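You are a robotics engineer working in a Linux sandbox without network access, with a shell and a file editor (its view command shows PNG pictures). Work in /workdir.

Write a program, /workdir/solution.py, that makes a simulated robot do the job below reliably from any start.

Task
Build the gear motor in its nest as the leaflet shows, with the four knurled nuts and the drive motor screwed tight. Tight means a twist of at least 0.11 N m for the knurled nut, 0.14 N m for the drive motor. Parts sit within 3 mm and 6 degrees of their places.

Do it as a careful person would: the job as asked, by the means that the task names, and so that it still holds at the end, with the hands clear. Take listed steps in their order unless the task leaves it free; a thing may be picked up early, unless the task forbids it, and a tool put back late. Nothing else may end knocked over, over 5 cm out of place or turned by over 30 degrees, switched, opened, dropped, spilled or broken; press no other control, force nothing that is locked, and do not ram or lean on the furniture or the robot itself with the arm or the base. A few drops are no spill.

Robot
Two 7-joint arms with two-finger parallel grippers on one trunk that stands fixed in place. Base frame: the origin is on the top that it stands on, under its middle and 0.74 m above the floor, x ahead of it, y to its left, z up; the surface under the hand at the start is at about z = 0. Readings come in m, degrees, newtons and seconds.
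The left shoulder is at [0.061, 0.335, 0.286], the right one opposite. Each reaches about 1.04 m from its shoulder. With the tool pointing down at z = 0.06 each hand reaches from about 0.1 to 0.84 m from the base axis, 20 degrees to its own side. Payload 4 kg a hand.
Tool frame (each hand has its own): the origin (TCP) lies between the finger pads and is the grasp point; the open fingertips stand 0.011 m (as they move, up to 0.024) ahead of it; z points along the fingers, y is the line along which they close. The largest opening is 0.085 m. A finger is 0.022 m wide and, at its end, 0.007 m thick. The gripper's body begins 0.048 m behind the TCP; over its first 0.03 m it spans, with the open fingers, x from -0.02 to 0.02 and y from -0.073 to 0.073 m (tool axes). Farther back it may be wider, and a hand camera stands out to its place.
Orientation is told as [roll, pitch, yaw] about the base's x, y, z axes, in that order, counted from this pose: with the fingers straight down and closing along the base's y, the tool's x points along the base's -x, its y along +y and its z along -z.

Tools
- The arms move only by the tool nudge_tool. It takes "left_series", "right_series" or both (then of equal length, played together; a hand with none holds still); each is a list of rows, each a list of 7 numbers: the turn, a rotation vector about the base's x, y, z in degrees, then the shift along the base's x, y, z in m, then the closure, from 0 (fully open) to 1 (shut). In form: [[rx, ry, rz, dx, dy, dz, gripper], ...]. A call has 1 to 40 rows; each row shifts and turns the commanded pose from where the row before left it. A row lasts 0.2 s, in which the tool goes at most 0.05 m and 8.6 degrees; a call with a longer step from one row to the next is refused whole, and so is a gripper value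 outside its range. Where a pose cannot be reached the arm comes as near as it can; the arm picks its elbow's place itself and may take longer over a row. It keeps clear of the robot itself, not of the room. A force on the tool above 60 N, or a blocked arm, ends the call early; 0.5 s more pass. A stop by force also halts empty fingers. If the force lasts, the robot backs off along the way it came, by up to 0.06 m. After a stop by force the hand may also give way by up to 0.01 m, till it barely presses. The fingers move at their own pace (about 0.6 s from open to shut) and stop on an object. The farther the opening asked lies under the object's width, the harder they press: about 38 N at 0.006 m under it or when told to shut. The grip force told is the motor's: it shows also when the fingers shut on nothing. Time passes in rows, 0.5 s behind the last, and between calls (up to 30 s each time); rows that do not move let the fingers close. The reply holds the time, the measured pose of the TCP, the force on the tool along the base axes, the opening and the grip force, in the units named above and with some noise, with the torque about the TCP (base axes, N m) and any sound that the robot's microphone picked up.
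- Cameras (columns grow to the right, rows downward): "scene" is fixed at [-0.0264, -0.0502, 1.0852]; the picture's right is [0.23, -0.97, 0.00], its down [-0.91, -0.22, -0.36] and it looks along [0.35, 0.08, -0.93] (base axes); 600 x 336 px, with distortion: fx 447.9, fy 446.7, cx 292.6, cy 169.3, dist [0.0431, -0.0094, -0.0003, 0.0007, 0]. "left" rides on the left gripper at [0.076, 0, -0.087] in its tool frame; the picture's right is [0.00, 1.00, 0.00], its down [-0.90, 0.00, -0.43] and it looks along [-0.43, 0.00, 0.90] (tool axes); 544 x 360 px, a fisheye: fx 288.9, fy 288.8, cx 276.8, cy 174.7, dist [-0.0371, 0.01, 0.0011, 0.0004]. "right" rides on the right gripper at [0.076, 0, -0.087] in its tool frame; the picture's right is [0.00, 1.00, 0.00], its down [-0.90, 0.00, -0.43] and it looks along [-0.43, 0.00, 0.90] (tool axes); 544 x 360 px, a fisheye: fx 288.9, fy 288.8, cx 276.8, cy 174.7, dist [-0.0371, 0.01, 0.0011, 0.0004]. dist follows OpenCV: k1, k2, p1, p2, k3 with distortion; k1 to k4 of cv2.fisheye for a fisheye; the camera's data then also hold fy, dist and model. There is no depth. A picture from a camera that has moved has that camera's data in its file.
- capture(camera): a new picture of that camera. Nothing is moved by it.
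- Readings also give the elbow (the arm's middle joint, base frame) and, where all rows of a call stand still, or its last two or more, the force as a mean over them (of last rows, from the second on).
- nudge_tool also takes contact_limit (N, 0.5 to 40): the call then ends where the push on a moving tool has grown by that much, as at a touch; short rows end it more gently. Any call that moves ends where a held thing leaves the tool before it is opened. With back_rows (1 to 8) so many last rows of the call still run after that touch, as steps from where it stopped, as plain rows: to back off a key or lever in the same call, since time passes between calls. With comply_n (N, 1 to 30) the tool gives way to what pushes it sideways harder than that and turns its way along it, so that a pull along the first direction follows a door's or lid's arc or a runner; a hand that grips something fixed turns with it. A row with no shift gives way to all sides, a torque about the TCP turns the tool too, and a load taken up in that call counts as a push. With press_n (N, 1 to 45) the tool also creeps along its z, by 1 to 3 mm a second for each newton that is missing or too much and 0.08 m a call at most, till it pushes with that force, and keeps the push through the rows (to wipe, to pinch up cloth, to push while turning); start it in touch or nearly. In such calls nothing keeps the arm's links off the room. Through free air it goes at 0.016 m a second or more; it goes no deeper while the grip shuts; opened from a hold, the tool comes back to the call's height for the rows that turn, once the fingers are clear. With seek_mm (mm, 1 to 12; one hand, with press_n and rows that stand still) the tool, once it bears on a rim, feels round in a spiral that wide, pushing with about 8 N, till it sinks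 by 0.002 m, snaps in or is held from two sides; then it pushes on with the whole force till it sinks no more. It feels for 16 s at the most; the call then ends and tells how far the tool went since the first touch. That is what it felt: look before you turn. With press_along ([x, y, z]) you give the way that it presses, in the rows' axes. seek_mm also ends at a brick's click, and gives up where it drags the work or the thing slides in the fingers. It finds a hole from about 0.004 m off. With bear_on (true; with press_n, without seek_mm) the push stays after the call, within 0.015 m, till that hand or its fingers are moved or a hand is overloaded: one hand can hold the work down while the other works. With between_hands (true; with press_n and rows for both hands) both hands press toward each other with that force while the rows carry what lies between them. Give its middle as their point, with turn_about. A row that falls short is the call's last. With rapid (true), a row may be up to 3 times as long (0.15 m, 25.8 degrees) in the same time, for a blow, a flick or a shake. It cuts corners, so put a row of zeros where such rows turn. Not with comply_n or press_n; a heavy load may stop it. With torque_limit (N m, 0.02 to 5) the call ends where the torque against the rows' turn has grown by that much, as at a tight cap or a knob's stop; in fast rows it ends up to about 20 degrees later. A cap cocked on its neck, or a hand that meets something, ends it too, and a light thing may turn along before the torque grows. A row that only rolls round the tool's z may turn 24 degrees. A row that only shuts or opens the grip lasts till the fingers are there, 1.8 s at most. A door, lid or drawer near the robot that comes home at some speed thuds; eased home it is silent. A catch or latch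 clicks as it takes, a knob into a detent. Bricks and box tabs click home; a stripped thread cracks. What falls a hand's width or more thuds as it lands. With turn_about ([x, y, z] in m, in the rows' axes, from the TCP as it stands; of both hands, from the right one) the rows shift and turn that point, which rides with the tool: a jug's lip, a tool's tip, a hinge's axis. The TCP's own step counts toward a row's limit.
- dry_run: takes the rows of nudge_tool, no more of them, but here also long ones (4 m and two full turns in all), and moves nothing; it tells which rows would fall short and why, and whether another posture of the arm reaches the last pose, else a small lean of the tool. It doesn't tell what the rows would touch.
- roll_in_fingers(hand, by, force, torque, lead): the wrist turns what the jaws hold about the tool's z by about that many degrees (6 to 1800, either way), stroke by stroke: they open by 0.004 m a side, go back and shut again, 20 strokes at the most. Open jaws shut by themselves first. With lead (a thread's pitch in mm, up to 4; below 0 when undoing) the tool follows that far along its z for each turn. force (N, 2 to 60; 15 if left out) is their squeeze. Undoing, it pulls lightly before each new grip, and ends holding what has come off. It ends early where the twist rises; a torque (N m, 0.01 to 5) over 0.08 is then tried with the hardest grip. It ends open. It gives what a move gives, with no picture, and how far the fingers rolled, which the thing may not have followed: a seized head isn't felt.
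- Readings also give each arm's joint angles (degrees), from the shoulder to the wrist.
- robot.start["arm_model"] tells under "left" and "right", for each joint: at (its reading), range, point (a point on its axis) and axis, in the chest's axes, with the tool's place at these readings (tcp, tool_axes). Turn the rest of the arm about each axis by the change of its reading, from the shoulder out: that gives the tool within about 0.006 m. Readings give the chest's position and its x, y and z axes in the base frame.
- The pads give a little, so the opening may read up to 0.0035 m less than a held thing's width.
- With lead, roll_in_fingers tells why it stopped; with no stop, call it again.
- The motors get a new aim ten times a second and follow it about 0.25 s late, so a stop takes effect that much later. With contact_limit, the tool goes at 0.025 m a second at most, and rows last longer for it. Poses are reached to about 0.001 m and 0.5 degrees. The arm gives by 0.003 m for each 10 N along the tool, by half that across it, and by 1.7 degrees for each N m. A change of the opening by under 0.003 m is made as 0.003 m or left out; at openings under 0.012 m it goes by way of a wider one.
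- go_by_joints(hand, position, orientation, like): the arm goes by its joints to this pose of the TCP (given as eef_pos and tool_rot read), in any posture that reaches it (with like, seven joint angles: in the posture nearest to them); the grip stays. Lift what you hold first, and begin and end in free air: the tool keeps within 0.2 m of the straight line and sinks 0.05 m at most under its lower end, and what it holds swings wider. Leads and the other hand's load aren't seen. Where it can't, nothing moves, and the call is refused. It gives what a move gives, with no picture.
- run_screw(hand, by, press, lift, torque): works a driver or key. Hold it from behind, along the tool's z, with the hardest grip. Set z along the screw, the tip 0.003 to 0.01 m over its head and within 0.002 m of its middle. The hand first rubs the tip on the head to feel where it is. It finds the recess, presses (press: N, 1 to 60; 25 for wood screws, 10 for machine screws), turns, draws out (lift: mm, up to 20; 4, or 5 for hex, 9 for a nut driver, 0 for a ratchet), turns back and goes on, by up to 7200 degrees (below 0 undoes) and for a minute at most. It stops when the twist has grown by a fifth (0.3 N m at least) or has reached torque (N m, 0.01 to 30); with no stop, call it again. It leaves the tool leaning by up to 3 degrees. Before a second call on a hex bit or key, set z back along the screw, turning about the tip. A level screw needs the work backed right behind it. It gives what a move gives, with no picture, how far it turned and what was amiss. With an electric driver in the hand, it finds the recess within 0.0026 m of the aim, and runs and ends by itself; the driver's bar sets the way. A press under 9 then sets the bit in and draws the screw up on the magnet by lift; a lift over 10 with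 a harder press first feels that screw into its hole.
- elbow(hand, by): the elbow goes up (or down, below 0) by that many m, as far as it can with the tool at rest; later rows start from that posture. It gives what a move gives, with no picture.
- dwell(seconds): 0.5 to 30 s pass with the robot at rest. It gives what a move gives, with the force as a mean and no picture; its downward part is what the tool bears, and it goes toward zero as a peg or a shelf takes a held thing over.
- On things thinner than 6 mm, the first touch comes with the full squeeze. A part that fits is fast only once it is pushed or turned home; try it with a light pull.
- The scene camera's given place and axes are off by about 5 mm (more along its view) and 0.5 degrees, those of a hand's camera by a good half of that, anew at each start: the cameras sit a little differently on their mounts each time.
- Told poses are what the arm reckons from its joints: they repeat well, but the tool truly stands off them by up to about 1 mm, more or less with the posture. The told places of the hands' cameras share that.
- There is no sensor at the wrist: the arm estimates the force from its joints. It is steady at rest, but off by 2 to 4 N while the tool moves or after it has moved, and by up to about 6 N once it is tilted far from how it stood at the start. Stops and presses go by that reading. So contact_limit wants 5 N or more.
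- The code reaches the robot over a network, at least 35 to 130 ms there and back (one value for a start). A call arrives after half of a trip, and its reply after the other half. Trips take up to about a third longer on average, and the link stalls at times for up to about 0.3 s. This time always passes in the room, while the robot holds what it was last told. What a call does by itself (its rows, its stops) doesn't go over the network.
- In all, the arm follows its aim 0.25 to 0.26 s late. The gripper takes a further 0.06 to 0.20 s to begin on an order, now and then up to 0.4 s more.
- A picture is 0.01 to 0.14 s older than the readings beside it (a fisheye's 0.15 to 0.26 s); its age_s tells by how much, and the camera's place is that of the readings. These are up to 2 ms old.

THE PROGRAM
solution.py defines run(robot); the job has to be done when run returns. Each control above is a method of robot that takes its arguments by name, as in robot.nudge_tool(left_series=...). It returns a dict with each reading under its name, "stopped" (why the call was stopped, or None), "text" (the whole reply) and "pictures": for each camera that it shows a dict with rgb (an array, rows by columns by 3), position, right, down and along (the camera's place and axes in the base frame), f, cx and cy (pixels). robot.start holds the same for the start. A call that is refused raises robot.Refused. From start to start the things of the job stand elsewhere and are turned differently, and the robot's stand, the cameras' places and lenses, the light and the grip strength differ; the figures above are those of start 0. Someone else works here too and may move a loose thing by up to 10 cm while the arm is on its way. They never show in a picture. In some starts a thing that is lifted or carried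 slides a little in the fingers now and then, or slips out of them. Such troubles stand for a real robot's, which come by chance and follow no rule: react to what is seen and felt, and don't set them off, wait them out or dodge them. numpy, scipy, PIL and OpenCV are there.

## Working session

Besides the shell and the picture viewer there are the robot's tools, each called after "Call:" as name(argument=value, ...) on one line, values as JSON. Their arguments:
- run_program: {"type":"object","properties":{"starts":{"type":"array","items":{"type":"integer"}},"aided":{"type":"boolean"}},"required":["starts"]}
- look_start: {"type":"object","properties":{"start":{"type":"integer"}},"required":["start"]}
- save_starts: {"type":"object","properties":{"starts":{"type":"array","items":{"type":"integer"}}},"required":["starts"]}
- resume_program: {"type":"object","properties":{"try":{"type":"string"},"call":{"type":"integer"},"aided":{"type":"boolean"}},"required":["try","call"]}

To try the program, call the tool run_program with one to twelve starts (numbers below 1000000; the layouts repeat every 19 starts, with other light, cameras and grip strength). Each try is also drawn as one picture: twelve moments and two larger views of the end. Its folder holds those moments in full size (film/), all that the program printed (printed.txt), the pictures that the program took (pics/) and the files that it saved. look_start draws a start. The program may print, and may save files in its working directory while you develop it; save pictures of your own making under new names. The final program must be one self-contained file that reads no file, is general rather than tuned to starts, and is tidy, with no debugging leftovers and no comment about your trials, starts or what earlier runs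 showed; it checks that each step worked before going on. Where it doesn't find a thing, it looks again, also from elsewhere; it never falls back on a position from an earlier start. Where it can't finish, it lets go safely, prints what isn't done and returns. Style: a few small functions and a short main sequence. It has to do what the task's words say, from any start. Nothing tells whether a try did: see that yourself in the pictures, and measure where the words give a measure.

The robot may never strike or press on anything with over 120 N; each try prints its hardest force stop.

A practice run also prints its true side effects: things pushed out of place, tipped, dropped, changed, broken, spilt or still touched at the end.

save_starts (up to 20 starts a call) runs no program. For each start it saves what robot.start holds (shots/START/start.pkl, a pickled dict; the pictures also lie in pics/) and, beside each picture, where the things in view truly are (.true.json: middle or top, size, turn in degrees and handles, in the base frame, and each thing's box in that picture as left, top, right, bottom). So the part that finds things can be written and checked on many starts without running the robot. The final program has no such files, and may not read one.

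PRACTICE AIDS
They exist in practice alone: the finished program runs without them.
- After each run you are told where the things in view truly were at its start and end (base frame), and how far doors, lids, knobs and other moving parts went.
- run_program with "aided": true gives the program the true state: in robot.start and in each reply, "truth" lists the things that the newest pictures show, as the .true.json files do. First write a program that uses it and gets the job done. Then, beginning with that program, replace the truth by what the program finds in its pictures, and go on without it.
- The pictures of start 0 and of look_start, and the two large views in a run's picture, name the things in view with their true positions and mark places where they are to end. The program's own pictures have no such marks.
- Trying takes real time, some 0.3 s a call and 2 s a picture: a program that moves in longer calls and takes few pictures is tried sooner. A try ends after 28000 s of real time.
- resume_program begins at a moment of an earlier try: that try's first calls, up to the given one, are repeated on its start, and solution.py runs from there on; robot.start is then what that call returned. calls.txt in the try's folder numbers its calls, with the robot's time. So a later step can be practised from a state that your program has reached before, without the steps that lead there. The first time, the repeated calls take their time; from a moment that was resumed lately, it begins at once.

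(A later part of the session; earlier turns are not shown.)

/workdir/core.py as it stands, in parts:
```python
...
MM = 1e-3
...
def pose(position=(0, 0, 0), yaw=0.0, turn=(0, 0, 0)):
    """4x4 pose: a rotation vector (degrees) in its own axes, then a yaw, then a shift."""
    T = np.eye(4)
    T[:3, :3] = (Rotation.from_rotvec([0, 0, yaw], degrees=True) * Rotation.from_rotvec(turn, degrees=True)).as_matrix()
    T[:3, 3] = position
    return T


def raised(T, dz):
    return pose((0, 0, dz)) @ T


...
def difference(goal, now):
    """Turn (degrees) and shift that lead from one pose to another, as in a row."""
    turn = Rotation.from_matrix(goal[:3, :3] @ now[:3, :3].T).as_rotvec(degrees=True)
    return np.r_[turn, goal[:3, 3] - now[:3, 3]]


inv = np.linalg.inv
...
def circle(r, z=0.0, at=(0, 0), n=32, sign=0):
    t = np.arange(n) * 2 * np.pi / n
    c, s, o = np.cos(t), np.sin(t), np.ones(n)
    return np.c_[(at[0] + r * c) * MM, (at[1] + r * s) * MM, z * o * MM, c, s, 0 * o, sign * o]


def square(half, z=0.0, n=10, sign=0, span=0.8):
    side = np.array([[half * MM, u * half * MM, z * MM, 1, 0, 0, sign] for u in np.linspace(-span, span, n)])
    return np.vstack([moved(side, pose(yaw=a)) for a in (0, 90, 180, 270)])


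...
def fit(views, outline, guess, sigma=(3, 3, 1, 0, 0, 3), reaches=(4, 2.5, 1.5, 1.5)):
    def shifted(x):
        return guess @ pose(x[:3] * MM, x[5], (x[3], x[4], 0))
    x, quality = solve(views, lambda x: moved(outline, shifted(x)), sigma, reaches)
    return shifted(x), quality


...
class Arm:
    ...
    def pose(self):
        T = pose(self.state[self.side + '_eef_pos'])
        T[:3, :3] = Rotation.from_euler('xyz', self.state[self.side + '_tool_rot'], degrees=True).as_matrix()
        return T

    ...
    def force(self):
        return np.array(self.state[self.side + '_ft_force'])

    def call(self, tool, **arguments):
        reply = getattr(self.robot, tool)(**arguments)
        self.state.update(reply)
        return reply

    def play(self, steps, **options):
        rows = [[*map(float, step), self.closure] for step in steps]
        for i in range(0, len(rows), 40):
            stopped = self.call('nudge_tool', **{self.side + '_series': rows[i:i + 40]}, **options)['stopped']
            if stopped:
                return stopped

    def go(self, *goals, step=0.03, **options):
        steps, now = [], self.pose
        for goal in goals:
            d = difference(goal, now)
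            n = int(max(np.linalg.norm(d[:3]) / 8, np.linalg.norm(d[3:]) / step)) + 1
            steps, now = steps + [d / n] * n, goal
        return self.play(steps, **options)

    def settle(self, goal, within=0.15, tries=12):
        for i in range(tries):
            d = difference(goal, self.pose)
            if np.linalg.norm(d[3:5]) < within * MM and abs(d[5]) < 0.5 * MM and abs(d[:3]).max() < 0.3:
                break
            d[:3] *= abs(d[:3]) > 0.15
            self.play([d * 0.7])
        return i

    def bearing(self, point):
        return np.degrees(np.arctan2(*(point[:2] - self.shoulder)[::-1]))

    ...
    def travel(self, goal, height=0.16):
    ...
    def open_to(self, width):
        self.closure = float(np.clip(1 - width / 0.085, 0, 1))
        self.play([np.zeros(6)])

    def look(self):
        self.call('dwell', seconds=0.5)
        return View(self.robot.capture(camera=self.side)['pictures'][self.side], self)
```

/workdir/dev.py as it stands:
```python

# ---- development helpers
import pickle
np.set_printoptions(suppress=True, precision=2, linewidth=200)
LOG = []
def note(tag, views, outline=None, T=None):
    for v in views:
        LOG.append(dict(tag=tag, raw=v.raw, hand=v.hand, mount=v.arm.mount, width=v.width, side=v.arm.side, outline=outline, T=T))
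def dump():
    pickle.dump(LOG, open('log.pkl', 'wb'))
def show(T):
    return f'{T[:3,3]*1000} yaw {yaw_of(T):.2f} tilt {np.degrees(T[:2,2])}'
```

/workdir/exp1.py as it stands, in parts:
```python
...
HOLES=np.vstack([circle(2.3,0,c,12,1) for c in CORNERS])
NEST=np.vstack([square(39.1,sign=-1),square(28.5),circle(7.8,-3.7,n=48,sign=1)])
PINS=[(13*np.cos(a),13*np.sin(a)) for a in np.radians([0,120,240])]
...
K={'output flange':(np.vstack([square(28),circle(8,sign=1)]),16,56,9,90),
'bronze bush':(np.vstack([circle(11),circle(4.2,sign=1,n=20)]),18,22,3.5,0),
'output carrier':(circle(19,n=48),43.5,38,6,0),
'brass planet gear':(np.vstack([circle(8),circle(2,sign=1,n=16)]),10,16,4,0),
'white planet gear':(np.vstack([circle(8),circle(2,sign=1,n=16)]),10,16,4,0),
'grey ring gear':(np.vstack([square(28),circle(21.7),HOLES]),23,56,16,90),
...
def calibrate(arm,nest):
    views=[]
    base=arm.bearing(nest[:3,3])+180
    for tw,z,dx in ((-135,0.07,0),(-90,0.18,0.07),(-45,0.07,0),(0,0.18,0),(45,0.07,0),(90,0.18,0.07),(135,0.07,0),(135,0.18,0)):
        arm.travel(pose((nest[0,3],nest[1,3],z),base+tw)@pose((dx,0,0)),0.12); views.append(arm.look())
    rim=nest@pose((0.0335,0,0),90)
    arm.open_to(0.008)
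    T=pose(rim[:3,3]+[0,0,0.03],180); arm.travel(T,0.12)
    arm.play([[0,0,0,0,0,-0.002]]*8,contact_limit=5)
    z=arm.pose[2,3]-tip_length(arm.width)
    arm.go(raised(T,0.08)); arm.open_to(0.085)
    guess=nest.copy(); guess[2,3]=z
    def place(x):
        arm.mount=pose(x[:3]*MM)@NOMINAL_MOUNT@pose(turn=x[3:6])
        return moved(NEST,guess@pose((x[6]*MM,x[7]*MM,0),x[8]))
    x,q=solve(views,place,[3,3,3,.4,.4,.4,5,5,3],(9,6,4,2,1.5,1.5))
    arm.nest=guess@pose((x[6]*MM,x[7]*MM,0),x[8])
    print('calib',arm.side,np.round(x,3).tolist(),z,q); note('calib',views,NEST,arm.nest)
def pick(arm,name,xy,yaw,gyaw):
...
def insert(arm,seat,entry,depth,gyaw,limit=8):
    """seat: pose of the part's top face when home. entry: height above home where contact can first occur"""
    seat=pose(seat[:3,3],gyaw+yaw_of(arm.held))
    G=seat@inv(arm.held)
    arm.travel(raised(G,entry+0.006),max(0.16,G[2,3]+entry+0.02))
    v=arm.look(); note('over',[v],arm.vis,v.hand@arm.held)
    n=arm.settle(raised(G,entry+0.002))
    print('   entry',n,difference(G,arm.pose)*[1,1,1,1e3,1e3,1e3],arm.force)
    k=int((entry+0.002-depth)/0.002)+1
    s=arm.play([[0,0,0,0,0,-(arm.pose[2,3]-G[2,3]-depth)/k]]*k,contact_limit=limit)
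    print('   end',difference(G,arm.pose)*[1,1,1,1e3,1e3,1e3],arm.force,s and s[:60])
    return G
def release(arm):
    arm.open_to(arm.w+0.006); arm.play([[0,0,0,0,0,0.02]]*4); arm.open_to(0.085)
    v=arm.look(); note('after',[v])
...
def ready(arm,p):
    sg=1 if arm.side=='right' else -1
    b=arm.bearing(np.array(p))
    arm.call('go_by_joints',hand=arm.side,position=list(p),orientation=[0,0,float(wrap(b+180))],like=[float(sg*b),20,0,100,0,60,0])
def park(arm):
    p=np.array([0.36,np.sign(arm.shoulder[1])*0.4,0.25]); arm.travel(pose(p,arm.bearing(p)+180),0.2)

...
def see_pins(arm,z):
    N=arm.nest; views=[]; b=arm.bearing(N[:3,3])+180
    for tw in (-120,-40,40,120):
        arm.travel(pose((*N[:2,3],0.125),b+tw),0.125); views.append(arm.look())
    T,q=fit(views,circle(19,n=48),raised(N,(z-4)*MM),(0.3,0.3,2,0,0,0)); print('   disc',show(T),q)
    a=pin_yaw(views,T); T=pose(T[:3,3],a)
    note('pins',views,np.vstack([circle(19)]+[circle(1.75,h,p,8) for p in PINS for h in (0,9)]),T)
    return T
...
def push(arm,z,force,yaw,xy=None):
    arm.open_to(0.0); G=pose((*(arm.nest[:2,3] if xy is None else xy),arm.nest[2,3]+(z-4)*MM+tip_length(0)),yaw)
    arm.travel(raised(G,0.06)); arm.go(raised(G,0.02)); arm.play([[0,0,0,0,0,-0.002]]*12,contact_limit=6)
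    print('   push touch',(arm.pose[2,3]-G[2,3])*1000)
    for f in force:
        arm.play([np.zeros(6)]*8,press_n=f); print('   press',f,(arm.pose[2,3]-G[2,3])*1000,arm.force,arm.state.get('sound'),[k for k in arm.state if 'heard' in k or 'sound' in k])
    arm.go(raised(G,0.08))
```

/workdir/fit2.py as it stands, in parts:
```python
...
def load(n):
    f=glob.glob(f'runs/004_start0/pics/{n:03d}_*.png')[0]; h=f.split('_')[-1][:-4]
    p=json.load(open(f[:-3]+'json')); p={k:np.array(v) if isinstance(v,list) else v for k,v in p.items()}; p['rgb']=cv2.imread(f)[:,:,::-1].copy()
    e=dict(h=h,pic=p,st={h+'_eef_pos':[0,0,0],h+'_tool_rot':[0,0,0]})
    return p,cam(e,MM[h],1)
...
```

Call:
run_program(starts=[0])

```text
start 0: the program ran to its end; ended at 345 s after 285 calls; force stops 0; side effects: none; picture: runs/009_start0/film.png
truly, at the start (base frame, m): output flange middle [0.24, 0.224, 0.036], turned -173.0 degrees; bronze bush middle [0.384, 0.192, 0.009], turned 31.0 degrees; output carrier middle [0.249, 0.065, 0.027], turned -43.0 degrees; black carrier middle [0.4, -0.215, 0.049], turned -92.0 degrees; brass planet gear middle [0.378, 0.245, 0.005], turned 144.0 degrees; brass planet gear middle [0.32, -0.141, 0.005], turned 169.0 degrees; brass planet gear middle [0.25, 0.136, 0.005], turned -12.0 degrees; white planet gear middle [0.38, 0.078, 0.005], turned -46.0 degrees; white planet gear middle [0.353, -0.272, 0.005], turned 84.0 degrees; white planet gear middle [0.188, -0.28, 0.005], turned -100.0 degrees; grey ring gear middle [0.305, 0.426, 0.012], turned -25.0 degrees; black ring gear middle [0.247, -0.348, 0.008], turned -36.0 degrees; motor plate middle [0.505, -0.27, 0.006], turned -43.0 degrees; knurled nut middle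 [0.36, -0.456, 0.007], turned -91.0 degrees; knurled nut middle [0.415, -0.09, 0.007], turned -4.0 degrees; knurled nut middle [0.182, -0.158, 0.007], turned -150.0 degrees
truly, at the end (base frame, m): output flange middle [0.34, -0.002, 0.07], turned 180.0 degrees; output carrier middle [0.34, 0.0, 0.048], turned -49.0 degrees; black carrier middle [0.4, -0.215, 0.049], turned -92.0 degrees; brass planet gear middle [0.491, -0.023, 0.007], turned 107.0 degrees; brass planet gear middle [0.32, -0.141, 0.005], turned 169.0 degrees; brass planet gear middle [0.331, 0.007, 0.071], turned 28.0 degrees; white planet gear middle [0.38, 0.078, 0.005], turned -46.0 degrees; white planet gear middle [0.353, -0.272, 0.005], turned 84.0 degrees; white planet gear middle [0.188, -0.28, 0.005], turned -100.0 degrees; grey ring gear middle [0.305, 0.426, 0.012], turned -25.0 degrees; black ring gear middle [0.247, -0.348, 0.008], turned -36.0 degrees; motor plate middle [0.505, -0.27, 0.006], turned -43.0 degrees; knurled nut middle [0.36, -0.456, 0.007], turned -91.0 degrees; knurled nut middle [0.415, -0.09, 0.007], turned -4.0 degrees; knurled nut middle [0.182, -0.158, 0.007], turned -150.0 degrees; knurled nut middle [0.453, -0.347, 0.007], turned -93.0 degrees
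383.94 191.99  18.67] yaw -0.00 tilt [0. 0.] 0.6923076923076923 0.8173076923076923 n 6 w 0.022 36.4 [ 0.   1.5 -1.5]
   held [  0.39   0.   -20.23] yaw -90.00 tilt [ 0. -0.] | seen [  0.86   0.17 -20.23] yaw -90.00 tilt [-0. -0.] 0.7105263157894737
   entry 11 [ -0.     0.3    0.     0.14  -0.52 -16.93] [ 0.3  0.4 -0.3]
   end [ -0.1    0.2    0.    -0.16  -0.82 -13.53] [-1.1  1.2  0. ] stopped in row 7 (left hand): the force on the tool changed 
   push touch 13.544858622636907
   press 10 13.544858622636907 [-2.6  3.8 10. ] None []
   press 20 13.444858622636904 [-4.5  6.3 20.6] None []
   press 30 13.444858622636904 [-6.   8.5 29.3] None []
   press 40 13.444858622636904 [-7.9 11.2 40. ] None []
   press 45 13.344858622636915 [-8.6 11.3 45.7] None []
pick output carrier [248.64  65.44  43.63] yaw -0.00 tilt [0. 0.] 0.5416666666666666 0.6041666666666666 n 2 w 0.0369 29.4 [-1.3  0.6  1.4]
   held [ -0.26   0.   -16.77] yaw -89.70 tilt [ 0. -0.] | seen [  0.44  -0.03 -16.77] yaw -89.70 tilt [-0. -0.] 0.5333333333333333
   entry 10 [ -0.    -0.2   -0.    -0.04   0.11 -37.59] [ 0.3 -0.3 -1. ]
   end [  0.    -0.2   -0.1    0.16   0.41 -14.39] [-1.3 -0.1  0.6] stopped in row 15 (left hand): the force on the tool changed
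   disc [340.43   0.35  57.22] yaw 0.18 tilt [0. 0.] 0.21354166666666666
   pins [np.float64(28.5), np.float64(18.25), np.float64(30.25), np.float64(107.75)] 17.25
   table 0.4652737360825096 vision 2.063554415417375
pick brass planet gear [378.5  245.77  10.47] yaw -0.00 tilt [0. 0.] 1.0 1.0 n 5 w 0.0149 28.9 [-1.1 -0.3 -2. ]
   held [ -0.03   0.   -20.34] yaw -180.00 tilt [ 0. -0.] | seen [  0.8    0.06 -20.34] yaw -180.00 tilt [ 0. -0.] 0.9117647058823529
   clearance (np.float64(7.380571162505163), 70)
   entry 11 [  0.06  -0.13   0.    -0.37  -0.57 -12.44] [ 6.2  2.  29.5]
   end [ -0.07  -0.19   0.     0.03   0.13 -12.44] [-1.2  0.5  2.4] stopped in row 3 (left hand): the force on the tool changed 
   table 0.5400315457500422 vision 1.9594270521759682
pick brass planet gear [250.05 135.91  10.54] yaw -0.00 tilt [0. 0.] 1.0 1.0 n 11 w 0.0152 28.4 [-0.6  0.5 -1. ]
   held [ -0.09   0.   -19.56] yaw -90.30 tilt [ 0. -0.] | seen [  1.41  -0.05 -19.56] yaw -90.30 tilt [0. 0.] 0.9411764705882353
   clearance (np.float64(5.096494355105939), 135)
   entry 11 [ -0.07   0.21  -0.     0.35  -0.36 -12.32] [-0.5  3.5 12.8]
   end [  0.     0.    -0.     0.85  -0.36 -12.12] [-0.7  0.2  0.6] stopped in row 3 (left hand): the force on the tool changed
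```

```bash
cd /workdir; head -14 runs/009_start0/printed.txt; python3 viewlog.py 009_start0 "idx[16:36]" 310
```

```text
calib left [0.905, 1.795, -1.436, 0.231, 0.05, -0.125, 0.464, 0.346, 0.18] 0.03773836062206369 0.89453125
calib right [-0.276, 0.887, -0.211, 0.262, 0.301, -0.2, -0.289, -0.273, 0.326] 0.03721956854720034 0.9189453125
   table -0.005928506450699617 vision 1.4378958094019438
pick output flange [239.79 223.68  15.99] yaw 6.95 tilt [0. 0.] 1.0 0.9166666666666666 n 5 w 0.056 36.7 [-0.6  0.4 -0.3]
   held [ -0.39   0.   -10.41] yaw 90.00 tilt [0. 0.] | seen [  1.01   0.42 -10.41] yaw 89.81 tilt [-0. -0.] 0.5
   entry 11 [ 0.1   0.1  -0.1  -0.99 -0.16 -5.58] [-1.1  1.1 -0.6]
   end [-0.2   0.2  -0.1  -1.29 -1.16 -3.68] [-1.4  0.5  2.1] stopped in row 5 (right hand): the force on the tool changed
   table 0.6668238995897191 vision 1.4906157195994858
pick bronze bush [383.94 191.99  18.67] yaw -0.00 tilt [0. 0.] 0.6923076923076923 0.8173076923076923 n 6 w 0.022 36.4 [ 0.   1.5 -1.5]
   held [  0.39   0.   -20.23] yaw -90.00 tilt [ 0. -0.] | seen [  0.86   0.17 -20.23] yaw -90.00 tilt [-0. -0.] 0.7105263157894737
   entry 11 [ -0.     0.3    0.     0.14  -0.52 -16.93] [ 0.3  0.4 -0.3]
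   end [ -0.1    0.2    0.    -0.16  -0.82 -13.53] [-1.1  1.2  0. ] stopped in row 7 (left hand): the force on the tool changed 
   push touch 13.544858622636907
   press 10 13.544858622636907 [-2.6  3.8 10. ] None []
45
```

View /workdir/v/a.png

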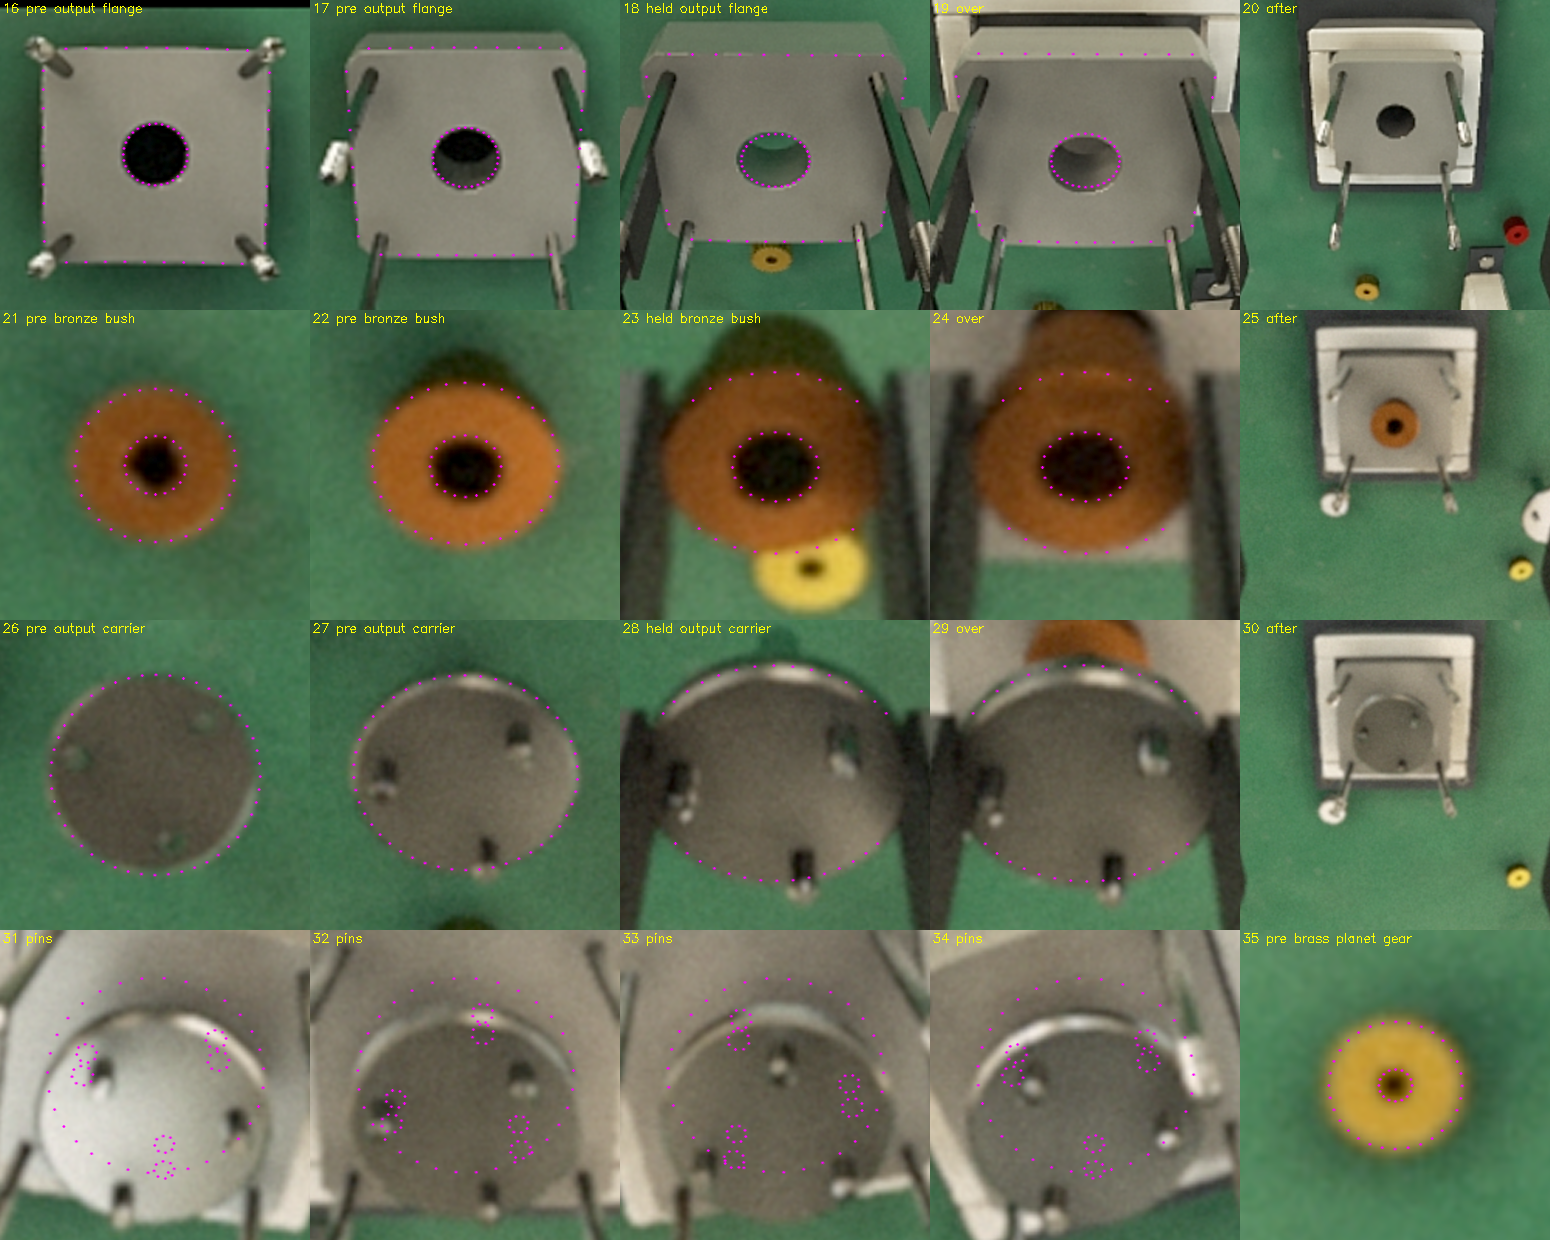

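```bash
cd /workdir; cat core.py dev.py exp1.py > solution.py; cat >> solution.py <<'E'
def run(robot):
    state=dict(robot.start); L=Arm(robot,'left',state); R=Arm(robot,'right',state)
    ready(L,(0.36,0.4,0.3)); ready(R,(0.34,0,0.2)); a=R
    a.go(raised(a.pose,-0.08)); a.call('dwell',seconds=1)
    rng=np.random.default_rng(0); D=[]
    def do(tag,steps,**kw):
        t=state['t']; a.play(steps,**kw); D.append((tag,np.sum(steps,0),a.pose,state['t']-t,state['right_joint angles']))
    D.append(('0',np.zeros(6),a.pose,0,0))
    v=lambda *x: np.array(x)*[1,1,1,MM,MM,MM]
    for i in range(14): do('x.15',[v(0,0,0,.15,0,0)])
    for i in range(14): do('x-.15',[v(0,0,0,-.15,0,0)])
    for i in range(12): do('y.15',[v(0,0,0,0,.15,0)])
    for i in range(12): do('rz.1',[v(0,0,.1,0,0,0)])
    for i in range(12): do('rx.1',[v(.1,0,0,0,0,0)])
    do('back',[v(-1.2,0,-1.2,0,0,0)])
    for i in range(12): do('updown',[v(0,0,0,0,0,3),v(0,0,0,0.15,0,-3)])
    for i in range(12): do('updownstill',[v(0,0,0,0,0,3),v(0,0,0,0,0,0),v(0,0,0,-0.15,0,-3)]+[v(0,0,0,0,0,0)]*3)
    for i in range(20): do('rnd',[v(0,0,0,*rng.normal(0,2,3))])
    for i in range(12): do('updownrot',[v(0,0,0,0,0,3),v(0,0.1,0,0,0,-3)])
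    pickle.dump(D,open('D.pkl','wb'))
E
cat > sh.py <<'E'
import pickle,sys
from core import *
np.set_printoptions(suppress=True, precision=1, linewidth=200,formatter={'float':lambda v:f'{v:5.1f}'})
D=pickle.load(open(sys.argv[1],'rb')); c=np.zeros(6); k=np.array([1,1,1,1e3,1e3,1e3]); last=''
for tag,d,T,dt,j in D:
    c=c+d
    e=(difference(T,D[0][2])-c)*k
    if tag!=last: print('\n'+tag); last=tag
    print(' '.join(f'{v:.1f}' for v in (e[3:] if tag[0] in 'xy' else e[:3] if tag[:2] in('rx','rz') else e)).replace('-0.0','0').replace('0.0','0').replace('0.','.')+(f' t{dt:.1f}' if dt>1.4 else ''),end=' | ')
E
```

```text
(no output)
```

Call:
run_program(starts=[0])

```text
start 0: the program ran to its end; ended at 129 s after 125 calls; force stops 0; side effects: none; picture: runs/010_start0/film.png
truly, at the start (base frame, m): output flange middle [0.24, 0.224, 0.036], turned -173.0 degrees; bronze bush middle [0.384, 0.192, 0.009], turned 31.0 degrees; output carrier middle [0.249, 0.065, 0.027], turned -43.0 degrees; black carrier middle [0.4, -0.215, 0.049], turned -92.0 degrees; brass planet gear middle [0.378, 0.245, 0.005], turned 144.0 degrees; brass planet gear middle [0.32, -0.141, 0.005], turned 169.0 degrees; brass planet gear middle [0.25, 0.136, 0.005], turned -12.0 degrees; white planet gear middle [0.38, 0.078, 0.005], turned -46.0 degrees; white planet gear middle [0.353, -0.272, 0.005], turned 84.0 degrees; white planet gear middle [0.188, -0.28, 0.005], turned -100.0 degrees; grey ring gear middle [0.305, 0.426, 0.012], turned -25.0 degrees; black ring gear middle [0.247, -0.348, 0.008], turned -36.0 degrees; motor plate middle [0.505, -0.27, 0.006], turned -43.0 degrees; knurled nut middle [0.36, -0.456, 0.007], turned -91.0 degrees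; knurled nut middle [0.415, -0.09, 0.007], turned -4.0 degrees; knurled nut middle [0.182, -0.158, 0.007], turned -150.0 degrees
truly, at the end (base frame, m): output flange middle [0.24, 0.224, 0.036], turned -173.0 degrees; bronze bush middle [0.384, 0.192, 0.009], turned 31.0 degrees; output carrier middle [0.249, 0.065, 0.027], turned -43.0 degrees; black carrier middle [0.4, -0.215, 0.049], turned -92.0 degrees; brass planet gear middle [0.378, 0.245, 0.005], turned 144.0 degrees; brass planet gear middle [0.32, -0.141, 0.005], turned 169.0 degrees; brass planet gear middle [0.25, 0.136, 0.005], turned -12.0 degrees; white planet gear middle [0.38, 0.078, 0.005], turned -46.0 degrees; white planet gear middle [0.353, -0.272, 0.005], turned 84.0 degrees; white planet gear middle [0.188, -0.28, 0.005], turned -100.0 degrees; grey ring gear middle [0.305, 0.426, 0.012], turned -25.0 degrees; black ring gear middle [0.247, -0.348, 0.008], turned -36.0 degrees; motor plate middle [0.505, -0.27, 0.006], turned -43.0 degrees; knurled nut middle [0.36, -0.456, 0.007], turned -91.0 degrees; knurled nut middle [0.415, -0.09, 0.007], turned -4.0 degrees; knurled nut middle [0.182, -0.158, 0.007], turned -150.0 degrees
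```

```bash
cd /workdir; python3 sh.py runs/010_start0/D.pkl
```

```text
0
0 0 0 0 0 0 | 
x.15
-.1 0 -.1 | -.3 -.1 -.1 | -.5 0 -.1 | -.6 0 -.1 | -.7 0 -.1 | -.9 0 -.1 | -1.1 -.1 -.1 | .1 -.3 .1 | -.2 -.3 .1 | -.3 -.3 .1 | -.5 -.3 .1 | -.6 -.3 .1 | -.8 -.3 .1 | -.9 -.3 .1 | 
x-.15
-.8 -.3 .1 | -.6 -.3 .1 | -.5 -.3 .1 | -.3 -.3 .1 | -.2 -.3 .1 | 0 -.3 .1 | .1 -.3 .1 | .3 -.3 .1 | .4 -.3 .1 | -.1 -.1 0 | .1 -.1 0 | .3 -.1 0 | .4 -.1 0 | -.4 -.4 -.2 | 
y.15
-.3 -.7 -.2 | -.3 -.8 -.3 | -.3 -.9 -.2 | -.3 -1.1 -.2 | -.6 0 0 | -.6 -.3 0 | -.6 -.5 0 | -.6 -.6 0 | -.6 -.7 0 | -.6 -.9 0 | -.6 -1.0 0 | -.6 -1.2 0 | 
rz.1
-.1 .1 -.1 | -.1 .1 -.2 | -.1 .1 .3 | -.1 .1 .1 | -.1 .1 0 | -.1 .1 -.1 | -.1 .1 -.2 | -.1 .1 .3 | -.1 .1 .1 | -.1 .1 0 | -.1 .1 -.1 | -.1 .1 -.2 | 
rx.1
-.2 .1 -.2 | -.3 .1 -.2 | .1 .2 .3 | 0 .2 .3 | -.1 .2 .3 | -.2 .2 .3 | .2 -.1 0 | .1 -.1 -.2 | 0 -.1 -.2 | -.1 -.1 -.2 | .2 0 -.2 | .1 0 -.2 | 
back
.3 -.3 .1 .3 -.3 -.5 | 
updown
.3 -.1 .1 -.2 -.4 -.6 | .3 -.1 0 -.5 -.7 -.6 | .4 -.2 0 -.3 -.5 -.6 | .3 -.1 0 -.6 -.6 -.8 | .4 -.2 0 0 -.4 .1 | .4 -.2 0 -.5 -.6 -.4 | .4 -.2 0 -.8 -.7 -.2 | .4 -.2 0 -.9 -.8 -.1 | .4 -.2 0 -.7 -.6 -.1 | .4 -.2 0 -1.0 -.5 0 | .4 -.2 0 -1.1 -.6 -.1 | .4 -.2 0 -1.2 -.6 .1 | 
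updownstill
.4 -.2 .1 -.5 -.6 -.3 t1.7 | .4 -.2 0 -.4 -.8 .1 t1.8 | .4 -.2 .1 -.8 -.8 -.6 t1.8 | .4 -.2 0 -.4 -.5 -.6 t1.8 | .4 -.2 .1 -.3 -.5 -.2 t1.8 | .4 -.2 0 -.4 -.8 -.2 t1.8 | .4 -.2 .1 -.2 -.7 -.3 t1.7 | .4 -.2 .1 -.2 -.9 -.3 t1.8 | .4 -.2 0 -.2 -.9 .2 t1.8 | .4 -.2 0 .1 -.7 -.2 t1.7 | .4 -.2 0 .1 -.8 -.2 t1.8 | .4 -.2 0 .1 -1.0 -.2 t1.8 | 
rnd
.4 -.2 0 -.2 -.6 -.5 | .4 -.2 0 -.1 -.6 -.1 | .3 -.1 0 -.6 -.9 -.6 | .4 -.2 .1 .3 -.8 -.6 | .3 -.1 .1 0 -.6 -.4 | .4 -.2 .1 0 -.7 .4 | .4 -.2 .1 .4 -.6 -.3 | .4 -.2 0 -.1 -1.0 -.2 | .3 -.1 0 .3 -.5 -.8 | .4 -.2 .1 0 .1 .1 | .4 -.2 .1 -.3 -.1 -.1 | .4 -.2 0 -.5 -.6 -.8 | .4 -.2 .1 -.2 -.2 -.5 | .4 -.2 0 -.2 -.5 -.3 | .4 -.2 0 .2 -.6 -.9 | .4 -.2 .1 0 -.4 .1 | .4 -.2 0 -.1 -1.0 -.5 | .4 -.2 .1 -.1 -.3 0 | .4 -.2 .1 -.2 -.8 -.2 | .4 -.2 0 .2 -.5 -.4 | 
updownrot
.4 -.3 0 -.1 -.6 -.1 | .3 .1 0 .1 -.7 -.4 | .3 0 0 0 -.8 -.2 | .3 -.1 0 -.1 -.7 -.4 | .3 -.2 0 -.1 -.7 -.8 | .3 -.3 0 -.3 -1.0 -.2 | .1 .1 0 -.1 -.2 .2 | .1 .1 0 -.5 -.3 -.8 | .1 -.1 0 -.5 -.7 -.1 | .1 -.2 0 -.4 -.6 0 | .1 -.2 0 -.7 -.8 -.7 | 0 .1 .1 -.5 -.4 -.5 | 
```

```bash
cd /workdir; python3 - <<'E'
s=open('core.py').read()
a=s.index("    def settle("); b=s.index("    def bearing(")
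s=s[:a]+'''    def settle(self, goal, within=0.25, tries=10):
        for i in range(tries):
            d = difference(goal, self.pose)
            turned = abs(d[:3]).max() > 0.32
            if np.linalg.norm(d[3:5]) < within * MM and abs(d[5]) < 0.6 * MM and not turned:
                break
            hop = np.array([0, 0, 1.2 * turned, 0, 0, 2.5 * MM])
            d[:3] *= turned
            self.play([d * (0.9 if np.linalg.norm(d[3:]) > 1.2 * MM else 0.5) + hop, -hop])
        return i

'''+s[b:]
open('core.py','w').write(s)
s=open('exp1.py').read()
s=s.replace("NEST=np.vstack([square(39.1,sign=-1),square(28.5),circle(7.8,-3.7,n=48,sign=1)])","NEST=np.vstack([square(39.1,3.6,n=6,sign=-1),square(28.5,3.6,n=6),circle(7.8,0,n=64,sign=1)])")
s=s.replace("""    rim=nest@pose((0.0335,0,0),90)
    arm.open_to(0.008)
    T=pose(rim[:3,3]+[0,0,0.03],180); arm.travel(T,0.12)""","""    arm.open_to(0.02)
    T=pose(nest[:3,3]+[0,0,0.03],180); arm.travel(T,0.12)""")
s=s.replace("(z-4)*MM","z*MM")
a=s.index("    n=arm.settle(raised(G,entry+0.002))"); b=s.index("    return G\ndef release")
s=s[:a]+'''    rep=lambda t,s=None: print('   ',t,difference(arm.pose,G)*[1,1,1,1e3,1e3,1e3],arm.force,s and s[:30])
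    for attempt in range(3):
        n=arm.settle(raised(G,entry+0.002)); rep(f'entry {n}')
        k=int((entry+0.002-depth)/0.0025)+1
        s=arm.play([[0,0,0,0,0,-(arm.pose[2,3]-G[2,3]-depth)/k]]*k,contact_limit=limit); rep('end',s)
        if arm.pose[2,3]-G[2,3]<max(entry-0.003,depth+0.0015) and (s or arm.force[2]<2 or depth<0): break
    else:
        r=arm.call('nudge_tool',**{arm.side+'_series':[[0]*6+[arm.closure]]*3},press_n=limit,seek_mm=3); rep('seek'); print(extra(r))
'''+s[b:]
s+='''
def extra(r): return [l for l in r['text'].split('\\n') if not l.startswith(('left_','right_','chest','t:')) and 'joints allow' not in l]
'''
open('exp1.py','w').write(s)
E
cat core.py dev.py exp1.py > solution.py; cat >> solution.py <<'E'
def run(robot):
  try:
    state=dict(robot.start); L=Arm(robot,'left',state); R=Arm(robot,'right',state)
    ready(R,(0.36,-0.4,0.3)); ready(L,(0.36,0.4,0.3))
    nest=pose((0.34,0,0.033))
    calibrate(L,nest); park(L); calibrate(R,nest)
    up=lambda a,z: raised(a.nest,z*MM)
    pick(R,'output flange',(0.24,0.224),7,277)
    insert(R,up(R,16),0.005,-0.002,270); release(R)
    vs=[]
    for y in (180,270):
        R.travel(pose((0.34,0,0.125),y),0.125); vs.append(R.look())
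    T,q=fit(vs,K['output flange'][0],up(R,16),(1,1,1,0,0,1)); F=inv(R.nest)@T; print('flange',show(F),q); F[2,3]=0
    R.nest=R.nest@F; L.nest=L.nest@F
    park(R)
    pick(L,'bronze bush',(0.384,0.192),0,90)
    insert(L,up(L,20),0.014,-0.001,90,12); release(L)
    push(L,20,(10,20,30,45),90)
  finally: dump()
E
```

```text
(no output)
```

Call:
run_program(starts=[0])

```text
start 0: the program ran to its end; ended at 205 s after 137 calls; force stops 0; side effects: none; picture: runs/011_start0/film.png
truly, at the start (base frame, m): output flange middle [0.24, 0.224, 0.036], turned -173.0 degrees; bronze bush middle [0.384, 0.192, 0.009], turned 31.0 degrees; output carrier middle [0.249, 0.065, 0.027], turned -43.0 degrees; black carrier middle [0.4, -0.215, 0.049], turned -92.0 degrees; brass planet gear middle [0.378, 0.245, 0.005], turned 144.0 degrees; brass planet gear middle [0.32, -0.141, 0.005], turned 169.0 degrees; brass planet gear middle [0.25, 0.136, 0.005], turned -12.0 degrees; white planet gear middle [0.38, 0.078, 0.005], turned -46.0 degrees; white planet gear middle [0.353, -0.272, 0.005], turned 84.0 degrees; white planet gear middle [0.188, -0.28, 0.005], turned -100.0 degrees; grey ring gear middle [0.305, 0.426, 0.012], turned -25.0 degrees; black ring gear middle [0.247, -0.348, 0.008], turned -36.0 degrees; motor plate middle [0.505, -0.27, 0.006], turned -43.0 degrees; knurled nut middle [0.36, -0.456, 0.007], turned -91.0 degrees; knurled nut middle [0.415, -0.09, 0.007], turned -4.0 degrees; knurled nut middle [0.182, -0.158, 0.007], turned -150.0 degrees
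truly, at the end (base frame, m): output flange middle [0.34, 0.0, 0.068], turned -180.0 degrees; bronze bush middle [0.34, -0.001, 0.045], turned 30.0 degrees; output carrier middle [0.249, 0.065, 0.027], turned -43.0 degrees; black carrier middle [0.4, -0.215, 0.049], turned -92.0 degrees; brass planet gear middle [0.378, 0.245, 0.005], turned 144.0 degrees; brass planet gear middle [0.32, -0.141, 0.005], turned 169.0 degrees; brass planet gear middle [0.25, 0.136, 0.005], turned -12.0 degrees; white planet gear middle [0.38, 0.078, 0.005], turned -46.0 degrees; white planet gear middle [0.353, -0.272, 0.005], turned 84.0 degrees; white planet gear middle [0.188, -0.28, 0.005], turned -100.0 degrees; grey ring gear middle [0.305, 0.426, 0.012], turned -25.0 degrees; black ring gear middle [0.247, -0.348, 0.008], turned -36.0 degrees; motor plate middle [0.505, -0.27, 0.006], turned -43.0 degrees; knurled nut middle [0.36, -0.456, 0.007], turned -91.0 degrees; knurled nut middle [0.415, -0.09, 0.007], turned -4.0 degrees; knurled nut middle [0.182, -0.158, 0.007], turned -150.0 degrees
calib left [0.998, 1.474, -3.183, 0.222, 0.183, -0.187, 0.349, 0.442, 0.261] 0.03244636018525067 0.890625
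calib right [-0.118, 1.191, -1.756, 0.292, 0.195, -0.083, -0.21, -0.201, 0.097] 0.032176357408133946 0.9441964285714286
   table 0.19407149354929917 vision -0.427698947898957
pick output flange [240.04 223.27  16.19] yaw 6.91 tilt [0. 0.] 1.0 0.9444444444444444 n 6 w 0.056 37.6 [-0.4  1.1  1.9]
   held [ -0.19   0.   -10.31] yaw 90.00 tilt [0. 0.] | seen [ -0.85   0.06 -10.31] yaw 90.15 tilt [0. 0.] 0.75
    entry 4 [ 0.1   0.1  -0.2  -0.09 -0.01  7.02] [-0.9 -0.2 -0.4] None
    end [ 0.    0.   -0.2  -0.29 -0.41  0.12] [ 0.3 -0.2  5.9] None
flange [-0.48  0.28 16.06] yaw -0.08 tilt [0. 0.] 0.8263888888888888
   table 0.4300433091910527 vision -0.6685352490026979
pick bronze bush [384.07 192.3   18.43] yaw -0.00 tilt [0. 0.] 0.8461538461538461 0.9230769230769231 n 3 w 0.022 37.2 [-0.1 -0.6  0.1]
   held [  0.03   0.   -20.57] yaw -90.10 tilt [ 0. -0.] | seen [  0.14   0.1  -20.57] yaw -90.10 tilt [0. 0.] 0.8421052631578947
    entry 1 [-0.1  -0.1  -0.2  -0.07  0.02 16.19] [-1.4 -0.3 -1.3] None
    end [-0.1  -0.1  -0.2   0.43 -0.78  8.59] [-1.3 -0.3 -0.4] stopped in row 7 (left hand): 
   push touch 8.536859059449926
   press 10 8.536859059449926 [-4.5  2.8 10.9] None []
   press 20 1.9368590594499302 [-3.2  4.1 19.6] None []
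   press 30 1.9368590594499302 [-5.1  6.6 30.3] None []
   press 45 1.9368590594499302 [-7.8 10.  45.3] None []
```

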